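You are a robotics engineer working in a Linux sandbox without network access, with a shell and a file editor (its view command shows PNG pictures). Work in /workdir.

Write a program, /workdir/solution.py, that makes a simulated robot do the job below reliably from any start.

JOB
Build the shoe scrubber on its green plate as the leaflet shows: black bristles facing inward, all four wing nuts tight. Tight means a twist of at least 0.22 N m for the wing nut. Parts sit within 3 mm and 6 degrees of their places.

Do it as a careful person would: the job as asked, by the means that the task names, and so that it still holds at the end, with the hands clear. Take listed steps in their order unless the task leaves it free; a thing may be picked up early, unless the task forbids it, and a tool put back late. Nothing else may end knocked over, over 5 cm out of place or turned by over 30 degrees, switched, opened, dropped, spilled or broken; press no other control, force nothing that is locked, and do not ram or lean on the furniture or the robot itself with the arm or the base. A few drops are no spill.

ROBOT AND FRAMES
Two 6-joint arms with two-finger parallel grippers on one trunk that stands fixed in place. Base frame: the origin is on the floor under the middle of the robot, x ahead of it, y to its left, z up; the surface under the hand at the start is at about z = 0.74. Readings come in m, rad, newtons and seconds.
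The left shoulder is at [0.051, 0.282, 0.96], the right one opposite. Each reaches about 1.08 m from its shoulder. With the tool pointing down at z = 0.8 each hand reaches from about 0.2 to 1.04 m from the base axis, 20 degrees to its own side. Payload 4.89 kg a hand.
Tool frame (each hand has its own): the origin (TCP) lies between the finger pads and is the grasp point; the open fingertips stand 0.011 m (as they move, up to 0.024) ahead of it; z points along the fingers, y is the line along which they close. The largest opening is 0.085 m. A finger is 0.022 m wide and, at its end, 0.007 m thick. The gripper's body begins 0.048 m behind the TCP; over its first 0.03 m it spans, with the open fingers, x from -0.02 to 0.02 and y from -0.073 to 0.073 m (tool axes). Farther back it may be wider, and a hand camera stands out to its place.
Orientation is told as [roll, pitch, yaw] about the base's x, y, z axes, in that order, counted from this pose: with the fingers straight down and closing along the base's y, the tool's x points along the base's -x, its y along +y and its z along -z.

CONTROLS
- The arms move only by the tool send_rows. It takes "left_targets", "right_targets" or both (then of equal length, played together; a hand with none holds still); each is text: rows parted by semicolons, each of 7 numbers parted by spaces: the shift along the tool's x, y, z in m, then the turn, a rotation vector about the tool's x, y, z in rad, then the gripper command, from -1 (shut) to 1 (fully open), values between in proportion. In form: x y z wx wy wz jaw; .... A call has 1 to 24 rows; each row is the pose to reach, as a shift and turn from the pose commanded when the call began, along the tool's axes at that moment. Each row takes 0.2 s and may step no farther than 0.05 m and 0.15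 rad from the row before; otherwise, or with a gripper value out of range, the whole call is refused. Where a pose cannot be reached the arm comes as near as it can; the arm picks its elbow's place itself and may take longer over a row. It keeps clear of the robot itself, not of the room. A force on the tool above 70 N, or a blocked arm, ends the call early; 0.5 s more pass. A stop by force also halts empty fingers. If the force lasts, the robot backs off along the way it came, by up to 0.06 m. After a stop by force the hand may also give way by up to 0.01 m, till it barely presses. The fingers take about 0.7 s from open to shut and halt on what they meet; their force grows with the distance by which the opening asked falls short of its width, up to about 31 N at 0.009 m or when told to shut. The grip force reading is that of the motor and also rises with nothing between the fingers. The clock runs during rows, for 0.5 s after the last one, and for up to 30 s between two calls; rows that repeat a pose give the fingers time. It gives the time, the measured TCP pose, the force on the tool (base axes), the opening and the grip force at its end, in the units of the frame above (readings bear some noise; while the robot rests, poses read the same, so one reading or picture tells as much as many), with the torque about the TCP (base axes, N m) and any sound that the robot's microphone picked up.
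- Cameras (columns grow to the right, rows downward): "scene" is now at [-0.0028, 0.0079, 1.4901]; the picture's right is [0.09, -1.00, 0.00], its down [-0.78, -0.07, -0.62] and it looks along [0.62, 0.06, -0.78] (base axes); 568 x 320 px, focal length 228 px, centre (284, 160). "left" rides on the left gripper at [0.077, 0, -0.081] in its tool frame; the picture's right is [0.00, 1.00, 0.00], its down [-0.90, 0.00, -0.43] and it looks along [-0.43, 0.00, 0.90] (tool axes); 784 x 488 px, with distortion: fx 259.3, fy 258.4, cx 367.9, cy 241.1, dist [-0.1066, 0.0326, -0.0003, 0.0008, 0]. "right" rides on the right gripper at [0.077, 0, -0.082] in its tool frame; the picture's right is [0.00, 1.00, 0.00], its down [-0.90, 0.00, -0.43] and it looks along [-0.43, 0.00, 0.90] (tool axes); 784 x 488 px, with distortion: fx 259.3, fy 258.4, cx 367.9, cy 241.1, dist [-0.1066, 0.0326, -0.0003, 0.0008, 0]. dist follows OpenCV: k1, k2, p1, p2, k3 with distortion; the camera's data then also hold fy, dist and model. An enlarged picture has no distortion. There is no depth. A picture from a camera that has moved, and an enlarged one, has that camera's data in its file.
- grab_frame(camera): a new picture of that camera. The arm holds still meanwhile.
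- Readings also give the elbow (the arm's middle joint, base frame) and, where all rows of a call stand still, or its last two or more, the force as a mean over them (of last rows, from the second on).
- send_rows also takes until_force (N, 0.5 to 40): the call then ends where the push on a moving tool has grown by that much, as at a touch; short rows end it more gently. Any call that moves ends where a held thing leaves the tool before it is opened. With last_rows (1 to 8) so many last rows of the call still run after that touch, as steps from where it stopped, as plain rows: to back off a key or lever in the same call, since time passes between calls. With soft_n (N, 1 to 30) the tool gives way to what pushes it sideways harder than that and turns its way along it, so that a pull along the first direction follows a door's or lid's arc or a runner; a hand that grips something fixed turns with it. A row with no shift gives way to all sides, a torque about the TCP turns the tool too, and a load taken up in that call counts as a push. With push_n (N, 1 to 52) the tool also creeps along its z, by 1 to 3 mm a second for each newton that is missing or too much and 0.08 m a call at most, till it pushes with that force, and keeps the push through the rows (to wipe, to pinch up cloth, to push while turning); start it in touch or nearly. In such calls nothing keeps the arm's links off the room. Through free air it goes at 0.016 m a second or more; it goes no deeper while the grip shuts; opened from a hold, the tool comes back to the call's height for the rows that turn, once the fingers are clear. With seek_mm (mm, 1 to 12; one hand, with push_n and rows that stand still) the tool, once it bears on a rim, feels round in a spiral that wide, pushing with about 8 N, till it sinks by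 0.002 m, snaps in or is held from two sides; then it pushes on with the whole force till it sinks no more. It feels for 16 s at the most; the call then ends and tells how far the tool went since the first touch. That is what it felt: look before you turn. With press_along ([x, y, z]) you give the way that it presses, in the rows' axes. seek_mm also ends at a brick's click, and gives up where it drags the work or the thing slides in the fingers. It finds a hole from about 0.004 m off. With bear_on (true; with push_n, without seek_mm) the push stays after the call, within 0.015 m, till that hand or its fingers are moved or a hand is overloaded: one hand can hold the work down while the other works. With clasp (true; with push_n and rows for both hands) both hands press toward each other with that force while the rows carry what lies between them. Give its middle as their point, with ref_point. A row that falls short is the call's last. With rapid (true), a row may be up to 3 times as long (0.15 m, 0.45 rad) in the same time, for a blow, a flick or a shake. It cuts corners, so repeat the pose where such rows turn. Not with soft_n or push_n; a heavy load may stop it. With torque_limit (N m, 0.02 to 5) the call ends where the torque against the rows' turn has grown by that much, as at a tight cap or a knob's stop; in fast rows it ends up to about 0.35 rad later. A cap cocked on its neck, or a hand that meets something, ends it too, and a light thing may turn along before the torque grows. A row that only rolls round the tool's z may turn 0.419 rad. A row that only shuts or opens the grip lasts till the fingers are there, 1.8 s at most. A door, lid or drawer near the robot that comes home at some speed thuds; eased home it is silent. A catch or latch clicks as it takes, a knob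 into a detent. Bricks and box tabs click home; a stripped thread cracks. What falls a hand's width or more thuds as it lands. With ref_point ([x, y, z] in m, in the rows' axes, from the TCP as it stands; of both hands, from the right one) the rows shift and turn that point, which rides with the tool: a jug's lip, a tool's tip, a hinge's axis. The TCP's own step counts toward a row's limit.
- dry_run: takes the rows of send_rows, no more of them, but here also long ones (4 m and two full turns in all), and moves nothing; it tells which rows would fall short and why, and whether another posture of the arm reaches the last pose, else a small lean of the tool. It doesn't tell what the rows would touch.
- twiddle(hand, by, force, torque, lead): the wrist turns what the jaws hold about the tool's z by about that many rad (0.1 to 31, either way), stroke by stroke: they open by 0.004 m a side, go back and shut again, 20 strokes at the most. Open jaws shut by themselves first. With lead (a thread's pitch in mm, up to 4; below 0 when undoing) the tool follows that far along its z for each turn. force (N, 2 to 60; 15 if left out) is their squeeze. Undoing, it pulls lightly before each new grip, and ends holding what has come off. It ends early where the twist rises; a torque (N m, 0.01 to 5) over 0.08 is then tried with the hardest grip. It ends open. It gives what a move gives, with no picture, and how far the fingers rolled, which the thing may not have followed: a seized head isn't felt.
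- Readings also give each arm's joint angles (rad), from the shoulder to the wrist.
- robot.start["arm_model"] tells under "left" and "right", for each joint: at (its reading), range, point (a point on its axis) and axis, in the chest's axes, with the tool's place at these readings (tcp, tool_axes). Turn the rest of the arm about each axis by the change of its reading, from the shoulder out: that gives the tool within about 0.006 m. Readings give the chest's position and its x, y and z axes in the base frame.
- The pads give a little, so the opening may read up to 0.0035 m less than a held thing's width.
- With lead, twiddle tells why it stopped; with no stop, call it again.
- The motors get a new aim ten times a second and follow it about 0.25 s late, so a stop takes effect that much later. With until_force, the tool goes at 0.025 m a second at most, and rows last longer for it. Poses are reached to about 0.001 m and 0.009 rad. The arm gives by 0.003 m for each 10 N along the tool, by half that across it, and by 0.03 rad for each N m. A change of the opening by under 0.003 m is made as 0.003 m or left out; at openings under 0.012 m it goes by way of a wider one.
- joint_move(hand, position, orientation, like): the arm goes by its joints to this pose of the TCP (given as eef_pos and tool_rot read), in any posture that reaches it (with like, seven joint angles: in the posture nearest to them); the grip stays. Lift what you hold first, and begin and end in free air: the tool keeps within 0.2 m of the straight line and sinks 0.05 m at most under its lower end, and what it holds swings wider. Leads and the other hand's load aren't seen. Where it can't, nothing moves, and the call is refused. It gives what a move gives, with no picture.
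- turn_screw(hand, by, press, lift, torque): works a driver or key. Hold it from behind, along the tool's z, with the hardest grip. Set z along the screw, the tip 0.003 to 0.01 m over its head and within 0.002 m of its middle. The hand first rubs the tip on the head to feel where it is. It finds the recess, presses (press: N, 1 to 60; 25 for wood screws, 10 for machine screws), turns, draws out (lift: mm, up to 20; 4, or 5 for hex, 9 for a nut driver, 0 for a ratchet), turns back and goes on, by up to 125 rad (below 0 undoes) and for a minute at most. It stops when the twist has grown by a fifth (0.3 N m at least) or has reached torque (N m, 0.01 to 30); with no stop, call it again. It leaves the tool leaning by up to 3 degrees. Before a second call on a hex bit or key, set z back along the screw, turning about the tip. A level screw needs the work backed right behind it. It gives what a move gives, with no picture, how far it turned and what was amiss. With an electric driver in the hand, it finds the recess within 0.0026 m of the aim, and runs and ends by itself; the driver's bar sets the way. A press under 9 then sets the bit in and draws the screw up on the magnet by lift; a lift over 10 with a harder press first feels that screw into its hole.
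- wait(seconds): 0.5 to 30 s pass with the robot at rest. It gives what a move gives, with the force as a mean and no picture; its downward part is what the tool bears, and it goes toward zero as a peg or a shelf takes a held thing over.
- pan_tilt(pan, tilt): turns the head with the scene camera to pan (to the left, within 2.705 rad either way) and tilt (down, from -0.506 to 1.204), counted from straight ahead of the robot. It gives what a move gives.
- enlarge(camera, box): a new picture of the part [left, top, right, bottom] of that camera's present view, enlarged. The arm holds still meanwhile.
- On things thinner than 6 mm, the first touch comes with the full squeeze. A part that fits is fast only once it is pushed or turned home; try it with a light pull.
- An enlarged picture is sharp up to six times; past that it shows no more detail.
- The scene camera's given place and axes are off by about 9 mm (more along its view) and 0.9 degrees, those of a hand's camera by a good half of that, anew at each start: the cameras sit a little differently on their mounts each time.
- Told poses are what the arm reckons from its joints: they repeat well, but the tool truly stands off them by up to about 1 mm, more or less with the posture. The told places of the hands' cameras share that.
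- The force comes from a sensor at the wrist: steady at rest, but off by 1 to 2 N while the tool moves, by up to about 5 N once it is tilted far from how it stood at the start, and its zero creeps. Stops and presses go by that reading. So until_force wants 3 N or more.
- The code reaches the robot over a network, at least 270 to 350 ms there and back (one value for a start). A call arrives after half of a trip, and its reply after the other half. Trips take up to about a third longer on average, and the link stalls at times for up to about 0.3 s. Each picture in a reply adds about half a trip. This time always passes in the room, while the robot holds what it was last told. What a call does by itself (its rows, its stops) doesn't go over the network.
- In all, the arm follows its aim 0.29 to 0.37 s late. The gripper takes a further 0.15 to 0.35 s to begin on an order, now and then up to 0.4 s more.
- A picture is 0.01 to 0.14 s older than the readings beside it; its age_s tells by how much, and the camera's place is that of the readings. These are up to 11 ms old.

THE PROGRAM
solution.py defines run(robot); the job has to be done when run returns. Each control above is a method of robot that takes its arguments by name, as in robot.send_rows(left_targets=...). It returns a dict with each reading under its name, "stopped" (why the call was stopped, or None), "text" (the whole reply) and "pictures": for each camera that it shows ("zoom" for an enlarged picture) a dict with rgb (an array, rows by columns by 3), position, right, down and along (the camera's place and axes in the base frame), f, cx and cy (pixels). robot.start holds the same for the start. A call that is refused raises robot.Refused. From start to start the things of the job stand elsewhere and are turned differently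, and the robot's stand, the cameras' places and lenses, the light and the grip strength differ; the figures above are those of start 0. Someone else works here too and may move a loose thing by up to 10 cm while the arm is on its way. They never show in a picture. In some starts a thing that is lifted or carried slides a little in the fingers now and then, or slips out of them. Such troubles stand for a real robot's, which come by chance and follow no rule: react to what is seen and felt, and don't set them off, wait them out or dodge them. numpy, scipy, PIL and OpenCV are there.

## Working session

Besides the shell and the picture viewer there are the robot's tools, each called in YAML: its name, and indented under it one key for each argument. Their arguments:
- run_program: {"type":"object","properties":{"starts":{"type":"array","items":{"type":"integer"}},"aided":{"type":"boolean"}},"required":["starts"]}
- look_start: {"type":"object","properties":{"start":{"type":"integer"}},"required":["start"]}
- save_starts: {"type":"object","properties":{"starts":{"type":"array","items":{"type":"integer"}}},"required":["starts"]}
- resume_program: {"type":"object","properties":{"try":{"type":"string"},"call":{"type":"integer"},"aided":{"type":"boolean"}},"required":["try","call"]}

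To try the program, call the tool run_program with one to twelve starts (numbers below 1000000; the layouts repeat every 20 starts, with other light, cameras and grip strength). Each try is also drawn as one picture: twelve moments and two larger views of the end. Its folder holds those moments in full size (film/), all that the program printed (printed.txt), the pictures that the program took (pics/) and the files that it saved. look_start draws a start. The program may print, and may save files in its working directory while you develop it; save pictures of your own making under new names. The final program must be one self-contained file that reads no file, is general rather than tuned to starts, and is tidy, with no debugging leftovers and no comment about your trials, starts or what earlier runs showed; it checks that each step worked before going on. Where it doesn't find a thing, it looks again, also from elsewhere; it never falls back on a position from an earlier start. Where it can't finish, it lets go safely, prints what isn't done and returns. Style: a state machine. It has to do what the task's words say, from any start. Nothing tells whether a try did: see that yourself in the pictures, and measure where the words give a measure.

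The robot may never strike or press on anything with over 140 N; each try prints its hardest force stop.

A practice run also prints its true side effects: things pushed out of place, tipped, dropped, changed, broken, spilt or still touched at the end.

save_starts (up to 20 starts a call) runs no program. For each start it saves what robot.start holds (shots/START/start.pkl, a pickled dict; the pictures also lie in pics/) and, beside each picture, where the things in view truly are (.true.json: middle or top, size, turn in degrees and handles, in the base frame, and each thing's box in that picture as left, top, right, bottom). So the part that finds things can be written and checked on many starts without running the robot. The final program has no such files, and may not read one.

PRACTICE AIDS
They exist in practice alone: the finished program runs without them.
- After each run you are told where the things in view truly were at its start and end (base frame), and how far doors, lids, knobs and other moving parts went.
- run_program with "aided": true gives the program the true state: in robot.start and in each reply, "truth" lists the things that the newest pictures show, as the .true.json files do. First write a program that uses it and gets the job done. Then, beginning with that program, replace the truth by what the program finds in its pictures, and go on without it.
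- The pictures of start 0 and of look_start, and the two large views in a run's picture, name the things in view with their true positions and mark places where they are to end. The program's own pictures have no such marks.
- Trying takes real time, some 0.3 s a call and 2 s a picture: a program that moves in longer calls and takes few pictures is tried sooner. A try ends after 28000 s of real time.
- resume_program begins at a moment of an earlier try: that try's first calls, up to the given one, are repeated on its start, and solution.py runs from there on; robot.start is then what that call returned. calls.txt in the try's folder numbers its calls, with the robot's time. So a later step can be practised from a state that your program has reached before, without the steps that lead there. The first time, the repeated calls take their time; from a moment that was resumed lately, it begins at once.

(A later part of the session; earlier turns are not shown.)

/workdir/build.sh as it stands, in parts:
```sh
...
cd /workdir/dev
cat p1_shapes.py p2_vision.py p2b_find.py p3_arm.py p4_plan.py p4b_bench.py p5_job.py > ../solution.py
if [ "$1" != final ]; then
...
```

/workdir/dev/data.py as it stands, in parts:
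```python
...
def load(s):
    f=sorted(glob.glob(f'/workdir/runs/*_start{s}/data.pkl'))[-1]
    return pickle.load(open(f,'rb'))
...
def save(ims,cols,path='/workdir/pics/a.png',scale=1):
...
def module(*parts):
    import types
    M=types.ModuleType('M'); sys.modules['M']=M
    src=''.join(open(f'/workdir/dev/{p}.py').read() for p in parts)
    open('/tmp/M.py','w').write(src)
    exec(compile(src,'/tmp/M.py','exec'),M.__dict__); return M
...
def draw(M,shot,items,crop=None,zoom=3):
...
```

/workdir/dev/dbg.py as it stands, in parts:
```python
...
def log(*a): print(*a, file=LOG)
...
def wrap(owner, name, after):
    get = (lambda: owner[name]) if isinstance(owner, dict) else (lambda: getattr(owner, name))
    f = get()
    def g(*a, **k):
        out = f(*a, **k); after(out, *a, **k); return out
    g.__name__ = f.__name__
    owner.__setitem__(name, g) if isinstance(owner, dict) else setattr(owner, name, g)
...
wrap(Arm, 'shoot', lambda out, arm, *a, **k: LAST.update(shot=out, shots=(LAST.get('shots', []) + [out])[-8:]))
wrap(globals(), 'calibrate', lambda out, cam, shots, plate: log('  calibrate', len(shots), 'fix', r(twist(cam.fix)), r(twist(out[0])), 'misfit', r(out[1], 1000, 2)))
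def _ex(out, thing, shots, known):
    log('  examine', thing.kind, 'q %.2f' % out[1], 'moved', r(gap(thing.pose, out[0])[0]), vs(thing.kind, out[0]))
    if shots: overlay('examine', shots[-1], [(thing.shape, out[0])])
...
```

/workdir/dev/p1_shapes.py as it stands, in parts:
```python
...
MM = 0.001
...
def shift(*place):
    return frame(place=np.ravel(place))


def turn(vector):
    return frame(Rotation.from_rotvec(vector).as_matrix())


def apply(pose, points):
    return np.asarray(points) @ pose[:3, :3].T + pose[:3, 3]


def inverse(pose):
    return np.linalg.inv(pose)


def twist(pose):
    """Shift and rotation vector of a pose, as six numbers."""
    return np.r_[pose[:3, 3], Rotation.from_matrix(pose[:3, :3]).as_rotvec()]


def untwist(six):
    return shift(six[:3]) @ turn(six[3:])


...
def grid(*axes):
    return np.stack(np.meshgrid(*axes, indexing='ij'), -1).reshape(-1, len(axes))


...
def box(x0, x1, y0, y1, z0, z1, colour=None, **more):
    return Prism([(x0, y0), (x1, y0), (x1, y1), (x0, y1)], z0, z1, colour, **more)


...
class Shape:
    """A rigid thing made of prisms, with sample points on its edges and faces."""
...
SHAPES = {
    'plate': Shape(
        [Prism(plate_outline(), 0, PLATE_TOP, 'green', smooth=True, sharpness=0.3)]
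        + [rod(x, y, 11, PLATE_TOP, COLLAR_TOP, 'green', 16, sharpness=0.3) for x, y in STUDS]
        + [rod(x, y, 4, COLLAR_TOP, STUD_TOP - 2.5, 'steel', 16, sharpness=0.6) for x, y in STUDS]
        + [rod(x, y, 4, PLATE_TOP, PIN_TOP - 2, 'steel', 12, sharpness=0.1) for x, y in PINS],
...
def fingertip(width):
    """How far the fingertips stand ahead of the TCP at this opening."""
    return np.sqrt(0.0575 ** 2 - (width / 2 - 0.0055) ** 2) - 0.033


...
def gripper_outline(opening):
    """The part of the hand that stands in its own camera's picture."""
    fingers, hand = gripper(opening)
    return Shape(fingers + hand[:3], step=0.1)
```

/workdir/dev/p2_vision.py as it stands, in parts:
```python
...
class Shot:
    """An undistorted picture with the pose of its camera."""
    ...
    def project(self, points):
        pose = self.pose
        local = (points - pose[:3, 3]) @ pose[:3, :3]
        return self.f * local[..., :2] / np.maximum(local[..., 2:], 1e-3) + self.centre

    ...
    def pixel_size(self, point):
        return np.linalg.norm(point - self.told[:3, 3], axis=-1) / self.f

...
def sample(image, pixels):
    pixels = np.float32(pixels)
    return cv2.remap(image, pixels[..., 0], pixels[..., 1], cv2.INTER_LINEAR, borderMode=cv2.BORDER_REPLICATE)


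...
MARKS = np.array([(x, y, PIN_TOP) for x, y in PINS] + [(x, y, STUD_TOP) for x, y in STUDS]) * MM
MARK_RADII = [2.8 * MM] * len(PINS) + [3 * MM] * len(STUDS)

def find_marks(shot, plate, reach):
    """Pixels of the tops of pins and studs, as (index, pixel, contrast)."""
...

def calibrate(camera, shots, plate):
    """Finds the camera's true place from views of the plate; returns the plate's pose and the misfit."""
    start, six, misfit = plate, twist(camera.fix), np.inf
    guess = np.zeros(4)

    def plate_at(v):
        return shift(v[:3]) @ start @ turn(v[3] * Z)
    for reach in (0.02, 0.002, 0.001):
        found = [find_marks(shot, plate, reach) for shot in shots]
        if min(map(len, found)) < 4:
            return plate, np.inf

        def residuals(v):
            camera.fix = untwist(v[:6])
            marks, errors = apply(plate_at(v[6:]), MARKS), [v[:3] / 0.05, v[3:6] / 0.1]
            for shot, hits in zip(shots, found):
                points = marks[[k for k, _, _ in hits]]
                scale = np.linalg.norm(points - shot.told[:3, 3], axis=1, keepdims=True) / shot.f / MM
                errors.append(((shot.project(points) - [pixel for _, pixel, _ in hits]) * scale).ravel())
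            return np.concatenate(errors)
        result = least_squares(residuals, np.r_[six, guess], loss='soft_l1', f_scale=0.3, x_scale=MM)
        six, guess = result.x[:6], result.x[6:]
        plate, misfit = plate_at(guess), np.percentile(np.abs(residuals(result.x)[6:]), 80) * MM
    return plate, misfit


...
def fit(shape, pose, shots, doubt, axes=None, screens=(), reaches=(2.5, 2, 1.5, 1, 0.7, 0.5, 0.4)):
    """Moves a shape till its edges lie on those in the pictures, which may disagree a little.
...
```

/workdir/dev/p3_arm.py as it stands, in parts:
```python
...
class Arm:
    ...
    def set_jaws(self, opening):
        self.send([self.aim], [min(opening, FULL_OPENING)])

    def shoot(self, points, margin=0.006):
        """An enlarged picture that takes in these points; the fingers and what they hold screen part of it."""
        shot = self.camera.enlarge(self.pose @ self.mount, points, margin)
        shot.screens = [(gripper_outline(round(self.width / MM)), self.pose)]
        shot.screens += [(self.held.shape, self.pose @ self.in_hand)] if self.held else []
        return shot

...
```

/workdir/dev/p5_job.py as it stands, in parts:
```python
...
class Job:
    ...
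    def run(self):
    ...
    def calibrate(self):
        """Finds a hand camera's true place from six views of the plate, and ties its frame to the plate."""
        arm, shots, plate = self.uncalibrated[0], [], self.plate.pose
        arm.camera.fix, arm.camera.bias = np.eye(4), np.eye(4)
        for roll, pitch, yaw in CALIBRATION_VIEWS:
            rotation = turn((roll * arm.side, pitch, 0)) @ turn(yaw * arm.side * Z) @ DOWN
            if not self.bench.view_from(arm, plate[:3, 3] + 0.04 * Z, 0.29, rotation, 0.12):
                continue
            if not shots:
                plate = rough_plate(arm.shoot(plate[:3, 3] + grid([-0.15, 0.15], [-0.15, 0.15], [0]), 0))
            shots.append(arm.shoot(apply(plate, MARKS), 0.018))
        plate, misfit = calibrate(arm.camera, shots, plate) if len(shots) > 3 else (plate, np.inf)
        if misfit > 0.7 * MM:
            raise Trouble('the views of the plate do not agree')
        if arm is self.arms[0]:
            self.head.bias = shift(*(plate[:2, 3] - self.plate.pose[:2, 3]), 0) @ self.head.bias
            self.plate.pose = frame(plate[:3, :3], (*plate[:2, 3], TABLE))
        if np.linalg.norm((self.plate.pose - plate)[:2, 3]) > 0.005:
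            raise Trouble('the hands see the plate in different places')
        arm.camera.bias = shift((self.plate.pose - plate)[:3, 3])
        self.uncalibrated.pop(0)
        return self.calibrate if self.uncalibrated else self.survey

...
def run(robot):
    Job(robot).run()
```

```bash
cd /workdir/dev; cat > replay.py <<'E'
"""Offline access to the pictures and pickles of a dev run."""
import glob, json, pickle, os, re, numpy as np, cv2, data
PARTS = 'p1_shapes p2_vision p2b_find p3_arm p4_plan p4b_bench p5_job'.split()
M = data.module(*PARTS)
SHARED = list(M.SHAPES.values()) + [g for d in (M.GRIPS, M.SPARE_GRIPS) for v in d.values() for g in v]
class In(pickle.Unpickler):
    def persistent_load(s, k): return None if k in ('robot', 'none') else getattr(M, k) if isinstance(k, str) else SHARED[k]
class Run:
    def __init__(s, name):
        s.dir = '/workdir/runs/' + name
        calls = [l.split() for l in open(s.dir + '/calls.txt')]
        nums = [int(c[0]) for c in calls if c[3] in ('enlarge', 'grab_frame')]
        files = [f for f in sorted(glob.glob(s.dir + '/pics/*.png'), key=lambda f: int(os.path.basename(f).split('_')[0])) if not os.path.basename(f).startswith('000')]
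        s.pics = dict(zip(nums[-len(files):], files))
        s.pickles = {int(os.path.basename(f).split('_')[1]): f for f in sorted(glob.glob(s.dir + '/s_*.pkl'))}
    def tagged(s, tag): return [int(os.path.basename(f).split('_')[1]) for f in sorted(glob.glob(s.dir + '/o_*_%s.jpg' % tag))]
    def job(s, n, name=None):
        f = s.pickles[max(k for k, f in s.pickles.items() if k <= n and (name is None or name in f))]
        job = In(open(f, 'rb')).load()
        if job.bench: job.bench.mapped = None, None
        return job
    def shot(s, n, arm, width=None):
        p = json.load(open(s.pics[n][:-3] + 'json')); p['rgb'] = cv2.imread(s.pics[n])[..., ::-1]
        shot = M.Shot(p, arm.camera)
        shot.tool = arm.camera.bias @ shot.told @ M.inverse(arm.mount)
        if width is not None: shot.screens = [(M.gripper_outline(round(width * 1000)), shot.tool)]
        return shot
r = lambda v, k=1000, n=1: np.round(np.asarray(v) * k, n).tolist()
E
cat > t10.py <<'E'
from replay import *
import sys
ims=[]
for s in (0,1,2,5,7,12):
    R=Run('015_start%d'%s)
    for n in R.tagged('held'):
        job=R.job(n); arm=job.arm
        if not arm.held or 'insert' not in R.pickles[max(k for k in R.pickles if k<=n)]: continue
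        w=arm.width; shot=R.shot(n,arm)
        half=w*500; tip=M.fingertip(w)*1000
        pads=M.Shape([M.box(-11,11,a,b,tip-37.5,tip) for a,b in ((half,half+7),(-half-7,-half))],step=0.002)
        pose,share=M.fit(pads,shot.tool,[shot],(0.002,0.002,0.002,1e-4,1e-4,1e-4),shot.tool,screens=[(arm.held.shape,shot.tool@arm.in_hand)],reaches=(1.5,1,0.7,0.5,0.3,0.3))
        print(s,n,arm.name,arm.held.kind,r(w),r(M.twist(M.inverse(shot.tool)@pose)[:3]),'%.2f'%share)
        if s==7 and n in (304,197) or s==2 and arm.held.kind in('wing nut',) or s==12 and n==395:
            ims.append(data.draw(M,shot,[(pads,pose)],zoom=1))
data.save(ims,2)
E
python t10.py
```

```text
0 65 left red brush 32.0 [-1.5, -0.8, 0.9] 0.71
0 123 left red brush 32.0 [-1.5, -0.8, 1.0] 0.72
0 166 left red brush 32.0 [-1.5, -0.8, 0.9] 0.71
0 209 left red brush 32.0 [-1.5, -0.8, 1.0] 0.70
1 66 left red brush 32.0 [-0.9, -0.8, 1.1] 0.66
1 89 left red brush 32.0 [-0.9, -0.9, 0.9] 0.66
1 141 left red brush 32.0 [-0.9, -0.8, 1.0] 0.68
1 165 left scraper bar 4.0 [-0.9, -0.9, 1.0] 0.69
1 208 left scraper bar 4.0 [-0.7, -0.9, 0.8] 0.65
1 251 left scraper bar 4.0 [-0.6, -0.9, 0.7] 0.66
2 65 left red brush 31.9 [-1.6, -0.4, 1.0] 0.77
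2 72 left red brush 31.9 [-1.7, -0.3, 1.1] 0.77
2 95 left red brush 31.9 [-1.6, -0.4, 0.9] 0.79
2 118 left red brush 31.9 [-1.7, -0.4, 1.1] 0.79
2 141 left scraper bar 3.9 [-1.3, -0.4, 0.6] 0.68
2 166 right scraper bar 3.9 [-1.0, 0.3, 0.4] 0.56
2 193 left sleeve 17.6 [-0.9, 0.2, 0.4] 0.53
2 218 left sleeve 17.9 [-2.9, -0.1, 1.5] 0.82
2 243 left sleeve 17.6 [-0.6, 0.2, 0.1] 0.46
2 293 right sleeve 18.8 [-1.3, -0.5, 0.6] 0.57
2 316 right side brush 53.2 [-0.9, -0.3, 0.3] 0.57
2 339 right side brush 53.2 [-1.0, -0.3, 0.4] 0.60
2 364 right wing nut 16.0 [-1.0, -0.4, 0.3] 0.57
5 64 left red brush 31.9 [-1.7, 0.0, 0.6] 0.71
5 116 left red brush 31.9 [-1.7, 0.0, 0.5] 0.73
5 139 left red brush 31.9 [-1.7, 0.0, 0.5] 0.71
5 164 right scraper bar 4.0 [-1.0, -0.5, 1.3] 0.73
5 188 left scraper bar 4.0 [-1.4, 0.1, 0.2] 0.67
5 196 left scraper bar 4.0 [-1.6, 0.1, 0.5] 0.70
5 204 left scraper bar 4.0 [-1.5, 0.1, 0.4] 0.70
5 230 left sleeve 17.7 [-1.1, -0.5, 0.1] 0.56
5 255 left sleeve 18.8 [-3.4, -0.2, 1.4] 0.83
5 325 right sleeve 18.8 [-0.3, -0.2, 0.2] 0.53
5 375 right sleeve 18.8 [-1.5, -0.6, 1.7] 0.88
5 398 right side brush 53.2 [0.7, -0.5, 0.1] 0.65
5 406 right side brush 53.2 [0.7, -0.5, 0.9] 0.73
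5 429 right side brush 52.8 [1.1, -0.5, 1.0] 0.80
5 475 right wing nut 16.0 [-0.8, -0.3, 1.0] 0.65
7 64 left red brush 32.0 [0.2, 0.4, -0.4] 0.52
7 71 left red brush 32.0 [-1.4, 1.1, 1.1] 0.73
7 78 left red brush 32.0 [-1.4, 1.1, 1.0] 0.72
7 101 left red brush 32.0 [-0.0, 0.6, 0.0] 0.47
7 108 left red brush 32.0 [-1.1, 1.0, 0.8] 0.54
7 131 left red brush 32.0 [-1.0, 0.9, 0.7] 0.57
7 174 left red brush 32.0 [-1.4, 1.1, 1.0] 0.75
7 198 left scraper bar 4.0 [0.4, 0.4, -0.6] 0.53
7 278 left scraper bar 4.0 [-0.5, 0.7, 0.1] 0.55
7 304 left sleeve 18.0 [0.3, 0.1, -0.5] 0.60
7 311 left sleeve 18.0 [-0.0, 0.1, -0.4] 0.64
7 318 left sleeve 18.0 [0.1, 0.1, -0.4] 0.61
12 65 left red brush 32.0 [-0.9, 0.3, 0.9] 0.67
12 88 left red brush 32.0 [-1.0, 0.3, 0.6] 0.67
12 140 left red brush 32.0 [-1.0, 0.3, 0.8] 0.68
12 165 right scraper bar 4.0 [-0.6, 0.5, 0.1] 0.52
12 173 right scraper bar 4.0 [-0.7, 0.5, 0.3] 0.44
12 181 right scraper bar 4.0 [-0.8, 0.6, 0.4] 0.51
12 224 right scraper bar 4.0 [-0.7, 0.5, 0.3] 0.50
12 261 right scraper bar 4.0 [-0.8, 0.7, 0.4] 0.49
12 288 left sleeve 18.7 [-2.3, 0.2, 1.8] 0.72
12 313 left sleeve 17.6 [-2.6, 0.3, 0.9] 0.87
12 338 left sleeve 17.6 [-2.7, 0.3, 1.2] 0.77
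12 345 left sleeve 17.6 [-2.3, 0.2, 2.2] 0.65
12 370 left sleeve 18.7 [-2.9, 0.2, 2.1] 0.81
12 395 right side brush 52.7 [-1.0, 0.8, 0.6] 0.68
12 419 right side brush 52.7 [-1.0, 0.8, 0.6] 0.55
12 467 left wing nut 16.0 [-2.1, 0.1, 1.6] 0.73
12 474 left wing nut 16.0 [-1.5, -0.0, 1.6] 0.59
```

View /workdir/pics/a.png

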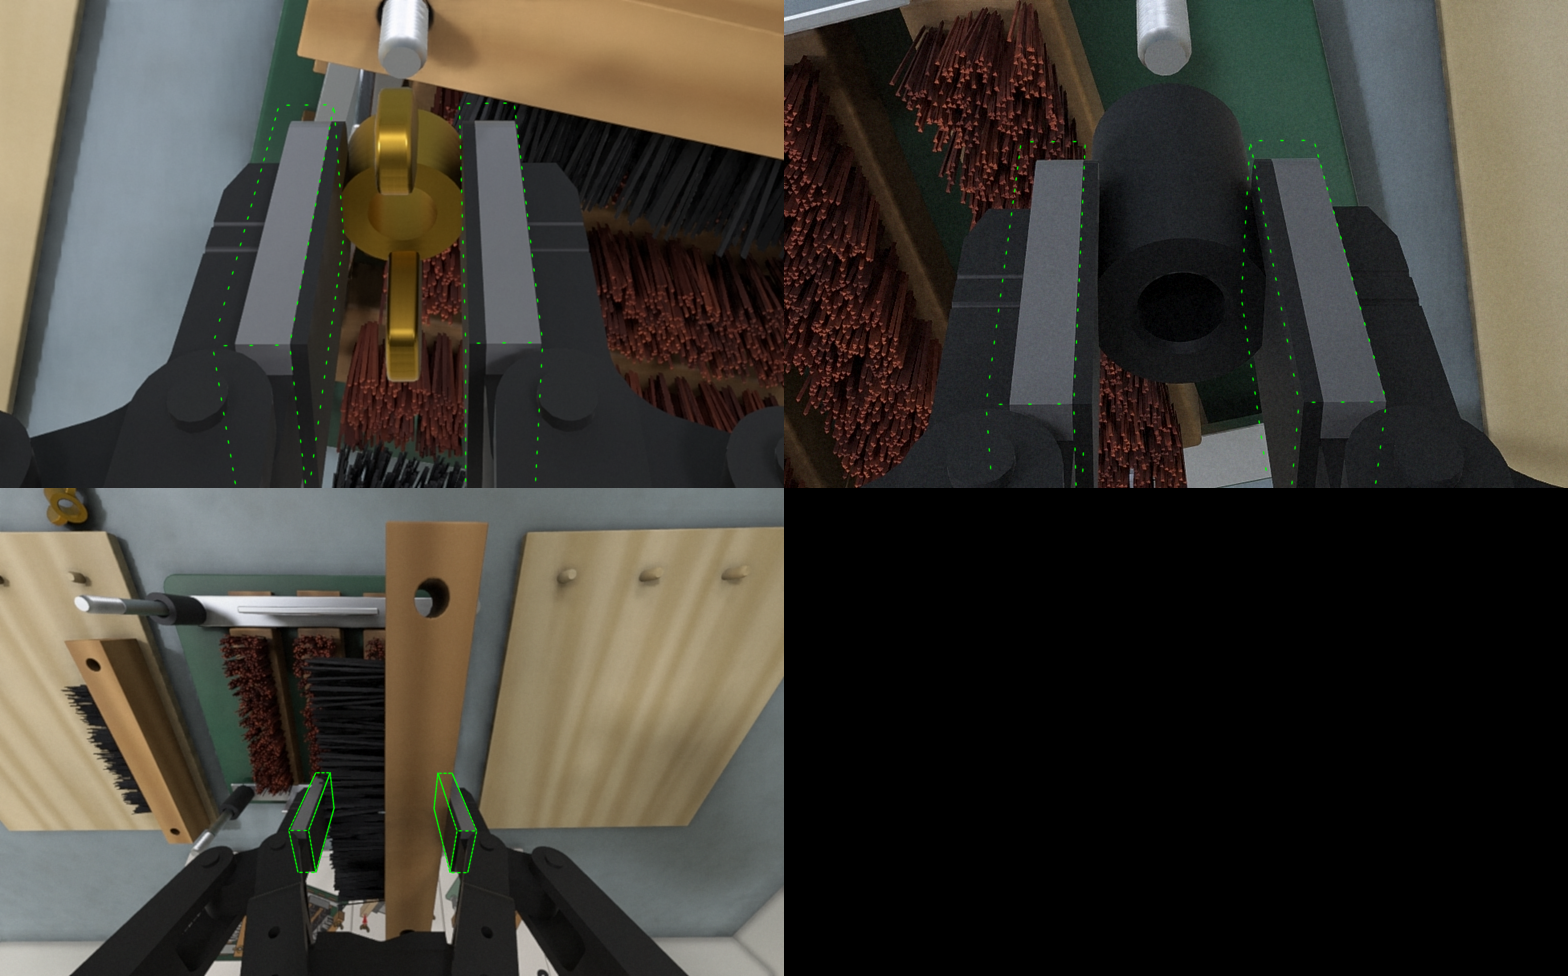

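```bash
cd /workdir/dev; cat > t10.py <<'E'
from replay import *
from scipy.optimize import least_squares
X,Y,Z=np.eye(3); MM=.001
def seam(shot,tool,w):
    half=int((w/2+0.009)/0.00005)
    ys=np.arange(-half,half+1)*0.00005
    pts=M.apply(tool,M.grid([0.010],ys,np.linspace(-0.005,0.012,20)))
    prof=M.sample(shot.tones,shot.project(pts).reshape(len(ys),-1,2)).mean((1,2))
    slope=np.diff(prof); slope[np.abs(ys[1:])<w/2-0.001]=0
    match=-np.convolve(slope,slope); c=len(slope)-1
    k=np.argmax(match[c-100:c+101])-100
    return k*0.000025, match[c+k]/np.sum(slope**2)
def recal(camera,shots,plate,mark):
    start,six=plate,M.twist(camera.fix)
    plate_at=lambda v:M.shift(v[:3])@start@M.turn(v[3]*Z)
    found=[M.find_marks(s,plate,0.002) for s in shots]
    def res(v):
        camera.fix=M.untwist(v[:6]); marks=M.apply(plate_at(v[6:]),M.MARKS); e=[v[:3]/0.05,v[3:6]/0.1]
        for s,h in zip(shots,found):
            p=marks[[k for k,_,_ in h]]
            e.append(((s.project(p)-[x for _,x,_ in h])*s.pixel_size(p)[:,None]/MM).ravel())
        s,p,px=mark
        e.append([10*(s.project(p)-px)[0]*s.pixel_size(p)/MM])
        return np.concatenate(e)
    out=least_squares(res,np.r_[six,0,0,0,0],loss='soft_l1',f_scale=0.3,x_scale=MM)
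    return plate_at(out.x[6:]),np.percentile(np.abs(res(out.x)[6:]),80)
for s in (0,1,2,5,7,12):
    R=Run('015_start%d'%s); job0=R.job(60,'choose'); fixes={}
    H=[(n,R.job(n)) for n in R.tagged('held') if 'insert' in R.pickles[max(k for k in R.pickles if k<=n)]]
    for a,arm in enumerate(job0.arms):
        mine=[(n,j) for n,j in H if j.arm.name==arm.name]
        if not mine: continue
        ys=[seam(sh,sh.tool,j.arm.width) for n,j in mine for sh in [R.shot(n,j.arm)]]
        print(s,arm.name,'seam',r([y for y,_ in ys],1000,2),r([q for _,q in ys],1,1))
        y0=np.median([y for y,_ in ys]); n=mine[0][0]
        sh=R.shot(n,arm); p=M.apply(sh.tool,(0.010,0,0.004)); px=sh.project(M.apply(sh.tool,(0.010,y0,0.004)))
        nums=sorted(R.pics)[2+7*a:8+7*a]; shots=[R.shot(k,arm) for k in nums]
        old=arm.camera.fix.copy()
        pl,mis=recal(arm.camera,shots,job0.plate.pose,(sh,p,px))
        print('    fix',r(M.twist(old)),'->',r(M.twist(arm.camera.fix)),'plate',r((pl-job0.plate.pose)[:3,3]),'misfit %.2f'%mis)
E
python t10.py
```

```text
0 left seam [-0.75, -0.75, -0.75, -0.75] [1.0, 1.0, 1.0, 1.0]
    fix [6.3, 3.1, -0.3, -0.4, -2.2, -0.7] -> [7.4, 2.9, -0.3, -0.7, -5.0, -2.1] plate [-0.2, 0.2, -0.1] misfit 0.30
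1 left seam [-0.85, -0.85, -0.82, -0.88, -0.88, -0.88] [1.0, 1.0, 0.8999999761581421, 0.8999999761581421, 0.8999999761581421, 0.8999999761581421]
    fix [-2.1, 5.3, 5.0, -5.7, 3.1, 0.8] -> [-1.1, 5.2, 5.0, -6.0, 0.8, -2.2] plate [-0.3, 0.1, -0.0] misfit 0.31
2 left seam [-0.3, -0.3, -0.3, -0.35, -0.3, -0.35, -0.35, -0.35] [0.8999999761581421, 0.8999999761581421, 0.8999999761581421, 0.8999999761581421, 0.8999999761581421, 0.699999988079071, 0.699999988079071, 0.699999988079071]
    fix [-7.5, 1.5, 1.0, -8.5, 4.0, 6.8] -> [-7.2, 1.4, 1.1, -8.8, 3.7, 4.8] plate [0.2, 0.0, -0.1] misfit 0.26
2 right seam [0.52, 0.5, 0.43, 0.45, 0.52] [1.0, 0.8999999761581421, 0.699999988079071, 0.5, 0.8999999761581421]
    fix [5.5, -6.2, 6.0, -0.4, 3.6, 8.9] -> [5.0, -6.2, 6.1, -0.3, 4.4, 11.6] plate [0.2, 0.1, -0.1] misfit 0.34
5 left seam [0.08, 0.08, 0.08, 0.02, 0.02, 0.02, 0.02, 0.02] [1.0, 1.0, 1.0, 1.0, 0.8999999761581421, 0.8999999761581421, 0.800000011920929, 0.800000011920929]
    fix [6.0, 4.2, 2.0, 0.3, -2.1, -10.5] -> [6.1, 4.2, 2.0, 0.2, -2.8, -8.9] plate [-1.0, 0.2, -0.0] misfit 0.20
5 right seam [-0.5, -0.52, -0.52, -0.57, -0.6, -0.55, -0.52] [1.0, 1.0, 1.0, 0.8999999761581421, 0.8999999761581421, 0.800000011920929, 1.0]
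    fix [3.5, -0.0, 7.1, -2.1, 3.1, -1.7] -> [4.2, 0.1, 7.0, -2.0, 1.1, -2.8] plate [-1.0, 0.2, 0.0] misfit 0.30
7 left seam [1.18, 1.13, 1.2, 1.18, 1.18, 1.15, 1.15, 1.13, 1.15, 1.13, 1.1, 1.1] [0.8999999761581421, 0.8999999761581421, 0.8999999761581421, 0.8999999761581421, 0.8999999761581421, 0.8999999761581421, 0.8999999761581421, 1.0, 1.0, 0.8999999761581421, 0.8999999761581421, 0.8999999761581421]
    fix [-5.8, -4.1, -1.2, -3.3, 5.4, 3.4] -> [-7.4, -4.3, -1.0, -3.8, 10.1, 5.4] plate [-0.1, -0.3, -0.1] misfit 0.37
12 left seam [0.28, 0.25, 0.25, 0.23, 0.23, 0.23, 0.2, 0.2, 0.23, 0.23] [1.0, 1.0, 1.0, 1.0, 0.8999999761581421, 0.8999999761581421, 0.8999999761581421, 1.0, 1.0, 1.0]
    fix [-0.8, 0.2, -5.9, 3.4, 1.2, -4.8] -> [-1.0, 0.3, -6.0, 3.7, 1.0, -2.9] plate [-0.1, -0.2, 0.0] misfit 0.33
12 right seam [0.95, 0.95, 0.95, 0.92, 0.98, 1.0, 1.0] [0.8999999761581421, 0.8999999761581421, 1.0, 1.0, 0.8999999761581421, 0.699999988079071, 0.699999988079071]
    fix [0.8, -0.2, -2.4, -4.2, 5.7, -4.1] -> [-0.6, 0.1, -2.4, -3.5, 10.0, -3.1] plate [-0.1, -0.2, 0.1] misfit 0.41
```

```bash
cd /workdir/runs; grep -v "feel from\|  plan\|plate share\|^    [a-z]" 015_start0/log.txt | sed -n '22,100p' | cut -c1-170; grep -B12 -A3 "#240" 015_start7/log.txt | cut -c1-170; grep -l "left the tool" */calls.txt */log.txt */printed.txt
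```

```text
  settle red brush q 0.90 moved [0.2, -0.4, -0.6] at [613.0, 110.0, 771.0] tilt 1 err [0.6, -0.9, 0.9] true tilt 0
choose #74 t=185 cpu=26
inspect #74 t=185 cpu=27
  examine red brush q 0.86 moved 1.1 at [672.0, 408.0, 770.0] tilt 0 err [0.2, -1.6, 0.9] true tilt 0
pick #78 t=196 cpu=28
  jaws 85.2 85.2
  settle red brush q 0.80 moved [-0.2, 0.4, -0.0] at [672.0, 409.0, 770.0] tilt 0 err [-0.0, -1.3, 0.9] true tilt 0
  jaws 52.0 52.0
  jaws 0 32.0
carry #86 t=215 cpu=29
insert #86 t=215 cpu=29
    #87 l {} pos [666.6, 383.0, 894.6] F [-0.2, -0.3, 0.2] T [0.04, -0.01, 0.0] w 0.0 row 4 (left hand): the held thing left the tool; the comman
  TROUBLE stopped in row 4 (left hand): the held thing left the tool; the commanded pose is now the measured one
recover #87 t=217 cpu=29
survey #90 t=222 cpu=29
  jaws 85.2 85.2
  room {'right': -506.0, 'left': 714.0, 'front': 238.0, 'back': 1022.0, 'foot': 818.0, 'leaflet': [-102.0, 342.0]}
choose #108 t=254 cpu=45
inspect #108 t=254 cpu=46
  examine red brush q 0.84 moved 0.9 at [673.0, 408.0, 770.0] tilt 0 err [0.6, -1.2, 1.0] true tilt 0
pick #113 t=282 cpu=47
  jaws 85.2 85.2
  settle red brush q 0.78 moved [-0.3, 0.3, -0.0] at [672.0, 408.0, 770.0] tilt 0 err [0.2, -0.9, 0.9] true tilt 0
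  jaws 52.0 52.0
  jaws 0 32.0
carry #121 t=301 cpu=47
insert #121 t=301 cpu=47
  held True share 0.90 off [-0.4, -0.5, -0.1, 0.2, -5.3, -5.9] w 32.0 at [612.0, 90.0, 883.0] tilt 0 err [-0.6, -0.4, 1.7] true tilt 1
  TROUBLE the red brush does not go home
recover #125 t=305 cpu=48
survey #127 t=309 cpu=48
  room {'right': -506.0, 'left': 714.0, 'front': 238.0, 'back': 1022.0, 'foot': 818.0, 'leaflet': [-102.0, 342.0]}
carry #144 t=339 cpu=77
set_down #144 t=339 cpu=77
  held True share 0.93 off [-0.0, -0.5, 14.8, -5.5, -0.5, -1.5] w 26.8 at [361.0, 18.0, 869.0] tilt 0 err [-0.1, -1.0, 0.0] true tilt 0
  jaws 52.0 52.0
choose #151 t=387 cpu=78
inspect #151 t=387 cpu=78
  jaws 85.2 85.2
  examine red brush q 0.83 moved 0.2 at [362.0, 17.0, 761.0] tilt 0 err [0.2, -0.9, 0.8] true tilt 0
pick #156 t=396 cpu=79
  jaws 85.2 85.2
  settle red brush q 0.87 moved [-0.0, 0.1, -0.0] at [362.0, 17.0, 761.0] tilt 0 err [0.2, -0.8, 0.7] true tilt 0
  jaws 52.0 52.0
  jaws 0 32.0
carry #164 t=416 cpu=79
insert #164 t=416 cpu=80
  held True share 0.88 off [0.8, -0.3, 0.6, -1.9, 7.2, -6.9] w 32.0 at [611.0, 91.0, 882.0] tilt 1 err [0.3, 0.0, -0.1] true tilt 1
  TROUBLE the red brush does not go home
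recover #168 t=420 cpu=80
survey #170 t=424 cpu=80
  room {'right': -506.0, 'left': 714.0, 'front': 238.0, 'back': 1022.0, 'foot': 818.0, 'leaflet': [-102.0, 342.0]}
carry #187 t=455 cpu=94
set_down #187 t=455 cpu=94
  held True share 0.92 off [0.7, -0.4, 0.9, -10.9, 3.0, 4.3] w 32.0 at [363.0, 17.0, 882.0] tilt 1 err [0.0, -0.8, 0.2] true tilt 0
  jaws 52.0 52.0
choose #194 t=487 cpu=94
inspect #194 t=487 cpu=94
  jaws 85.2 85.2
  examine red brush q 0.85 moved 0.4 at [363.0, 17.0, 761.0] tilt 0 err [-0.1, -1.1, 0.7] true tilt 0
pick #199 t=496 cpu=95
  jaws 85.2 85.2
  settle red brush q 0.86 moved [0.1, 0.0, -0.0] at [363.0, 17.0, 761.0] tilt 0 err [-0.0, -1.1, 0.6] true tilt 0
  jaws 52.0 52.0
  jaws 0 32.0
carry #207 t=516 cpu=96
insert #207 t=516 cpu=96
  held True share 0.89 off [0.5, -0.4, 1.0, -3.3, 17.4, -2.2] w 32.0 at [611.0, 90.0, 882.0] tilt 1 err [0.3, -0.7, 0.0] true tilt 1
  jaws 37.0 37.2
verify #215 t=532 cpu=96
  jaws 85.2 84.8
  settle red brush q 0.92 moved [0.3, -0.1, -0.1] at [610.0, 60.0, 771.0] tilt 1 err [0.2, -1.5, 0.5] true tilt 0
choose #218 t=538 cpu=97
  TROUBLE no red brush is in sight
recover #218 t=538 cpu=97
  examine scraper bar q 0.88 moved 4.0 at [507.0, 1.0, 756.0] tilt 0 err [0.0, 1.0, -0.7] true tilt 0
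  plan scraper bar [507.0, 1.0, 756.0] price 6.5 left  tool z [0.0, 0.0, -1.0] lean 0
pick #231 t=577 cpu=78
  jaws 85.2 85.3
  feel from [0.2, -0.7, -46.4, -4.0, 2.0, -3.3] to [0.1, 0.0, -0.5, -4.0, 2.0, -5.3] False [0.4, -0.2, 0.5]
  settle scraper bar q 0.97 moved [-0.3, -0.1, 0.1] at [507.0, 1.0, 756.0] tilt 0 err [-0.3, 0.9, -0.6] true tilt 0
  jaws 24.0 24.0
  feel from [-0.4, -0.1, -50.6, -5.5, 3.8, -5.5] to [0.1, 0.0, 0.3, 7.5, -0.1, 3.5] False [0.5, -0.3, 0.7]
  jaws 0 4.0
  feel from [0.1, 0.1, 15.2, 1.5, 0.6, 2.5] to [-0.3, -0.5, -0.5, 3.5, -0.5, 0.5] False [0.7, 0.4, 1.2]
carry #239 t=595 cpu=78
insert #239 t=595 cpu=79
    #240 l {} pos [537.5, 2.9, 901.8] F [-0.4, 0.1, 0.4] T [0.01, -0.07, 0.0] w 0.0 row 8 (left hand): the held thing left the tool; the comman
    #240 ['heard: thud']
  TROUBLE stopped in row 8 (left hand): the held thing left the tool; the commanded pose is now the measured one
recover #240 t=598 cpu=79
  feel from [-1.0, 0.2, -0.6, -1.2, 2.4, 0.0] to [-1.2, 0.1, -0.6, -1.2, 2.4, 0.0] False [-0.1, 0.5, -0.7]
  feel from [0.0, 0.0, 30.0, 0.0, -0.0, -0.0] to [0.2, -0.1, 0.5, -0.0, -1.0, -1.0] False [0.6, 0.2, 0.0]
  feel from [0.1, -0.1, 0.3, -0.0, -0.6, -0.6] to [0.1, -0.1, -0.0, -0.0, -0.6, -0.6] False [0.4, 0.4, 0.3]
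014_start0/log.txt
015_start0/log.txt
015_start7/log.txt
014_start0/printed.txt
015_start0/printed.txt
015_start7/printed.txt
```

```bash
cd /workdir/dev; python - <<'E'
import re
def sub(f, a, b, n=1):
    s = open(f).read(); assert s.count(a) >= 1, (f, a); open(f, 'w').write(s.replace(a, b) if n == 0 else s.replace(a, b, n))

# --- seam calibration
sub('p2_vision.py', '''def calibrate(camera, shots, plate):
    """Finds the camera's true place from views of the plate; returns the plate's pose and the misfit."""
''', '''def find_seam(shot, tool):
    """The pixel between the shut fingers, found where their picture mirrors itself best."""
    step = 0.05 * MM
    points = SEAM + grid([0], np.arange(-180, 181) * step, np.linspace(-0.008, 0.008, 17))
    slope = np.diff(sample(shot.tones, shot.project(apply(tool, points)).reshape(-1, 17, 2)).mean((1, 2)))
    match = -np.convolve(slope, slope)[len(slope) - 101:len(slope) + 100]
    return shot.project(apply(tool, SEAM + (match.argmax() - 100) * step / 2 * Y))


def calibrate(camera, shots, plate, fingers, tool):
    """Finds the camera's true place from views of the plate and one of the shut fingers, taken at the pose tool.

    Returns the plate's pose and the misfit.
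    """
''')
sub('p2_vision.py', '''            return plate, np.inf

        def residuals(v):
            camera.fix = untwist(v[:6])
            marks, errors = apply(plate_at(v[6:]), MARKS), [v[:3] / 0.05, v[3:6] / 0.1]
''', '''            return plate, np.inf
        seam = find_seam(fingers, tool)

        def residuals(v):
            camera.fix = untwist(v[:6])
            marks, errors = apply(plate_at(v[6:]), MARKS), [v[:3] / 0.05, v[3:6] / 0.1]
            errors.append([(fingers.project(apply(tool, SEAM)) - seam)[0] * (reach < 0.01)])
''')
sub('p2_vision.py', '''MARK_RADII =''', '''SEAM = np.array([0.01, 0, 0.004])       # between the shut fingers, on the camera's side (tool frame)
MARK_RADII =''')
sub('p5_job.py', '''        arm.camera.fix, arm.camera.bias = np.eye(4), np.eye(4)
''', '''        arm.camera.fix, arm.camera.bias = np.eye(4), np.eye(4)
        arm.set_jaws(0)
        fingers, tool = arm.shoot(apply(arm.pose, SEAM), 0.022), arm.pose
''')
sub('p5_job.py', "calibrate(arm.camera, shots, plate) if", "calibrate(arm.camera, shots, plate, fingers, tool) if")
sub('dbg.py', "lambda out, cam, shots, plate: log(", "lambda out, cam, shots, plate, *a: log(")
sub('dbg.py', "def _ex(", "wrap(globals(), 'find_seam', lambda out, shot, tool: log('  seam', r((out - shot.project(apply(tool, SEAM)))[0] * shot.pixel_size(apply(tool, SEAM)), 1000, 2)))\ndef _ex(")
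E
grep -n "SEAM" p2_vision.py
```

```text
173:SEAM = np.array([0.01, 0, 0.004])       # between the shut fingers, on the camera's side (tool frame)
208:    points = SEAM + grid([0], np.arange(-180, 181) * step, np.linspace(-0.008, 0.008, 17))
211:    return shot.project(apply(tool, SEAM + (match.argmax() - 100) * step / 2 * Y))
233:            errors.append([(fingers.project(apply(tool, SEAM)) - seam)[0] * (reach < 0.01)])
```

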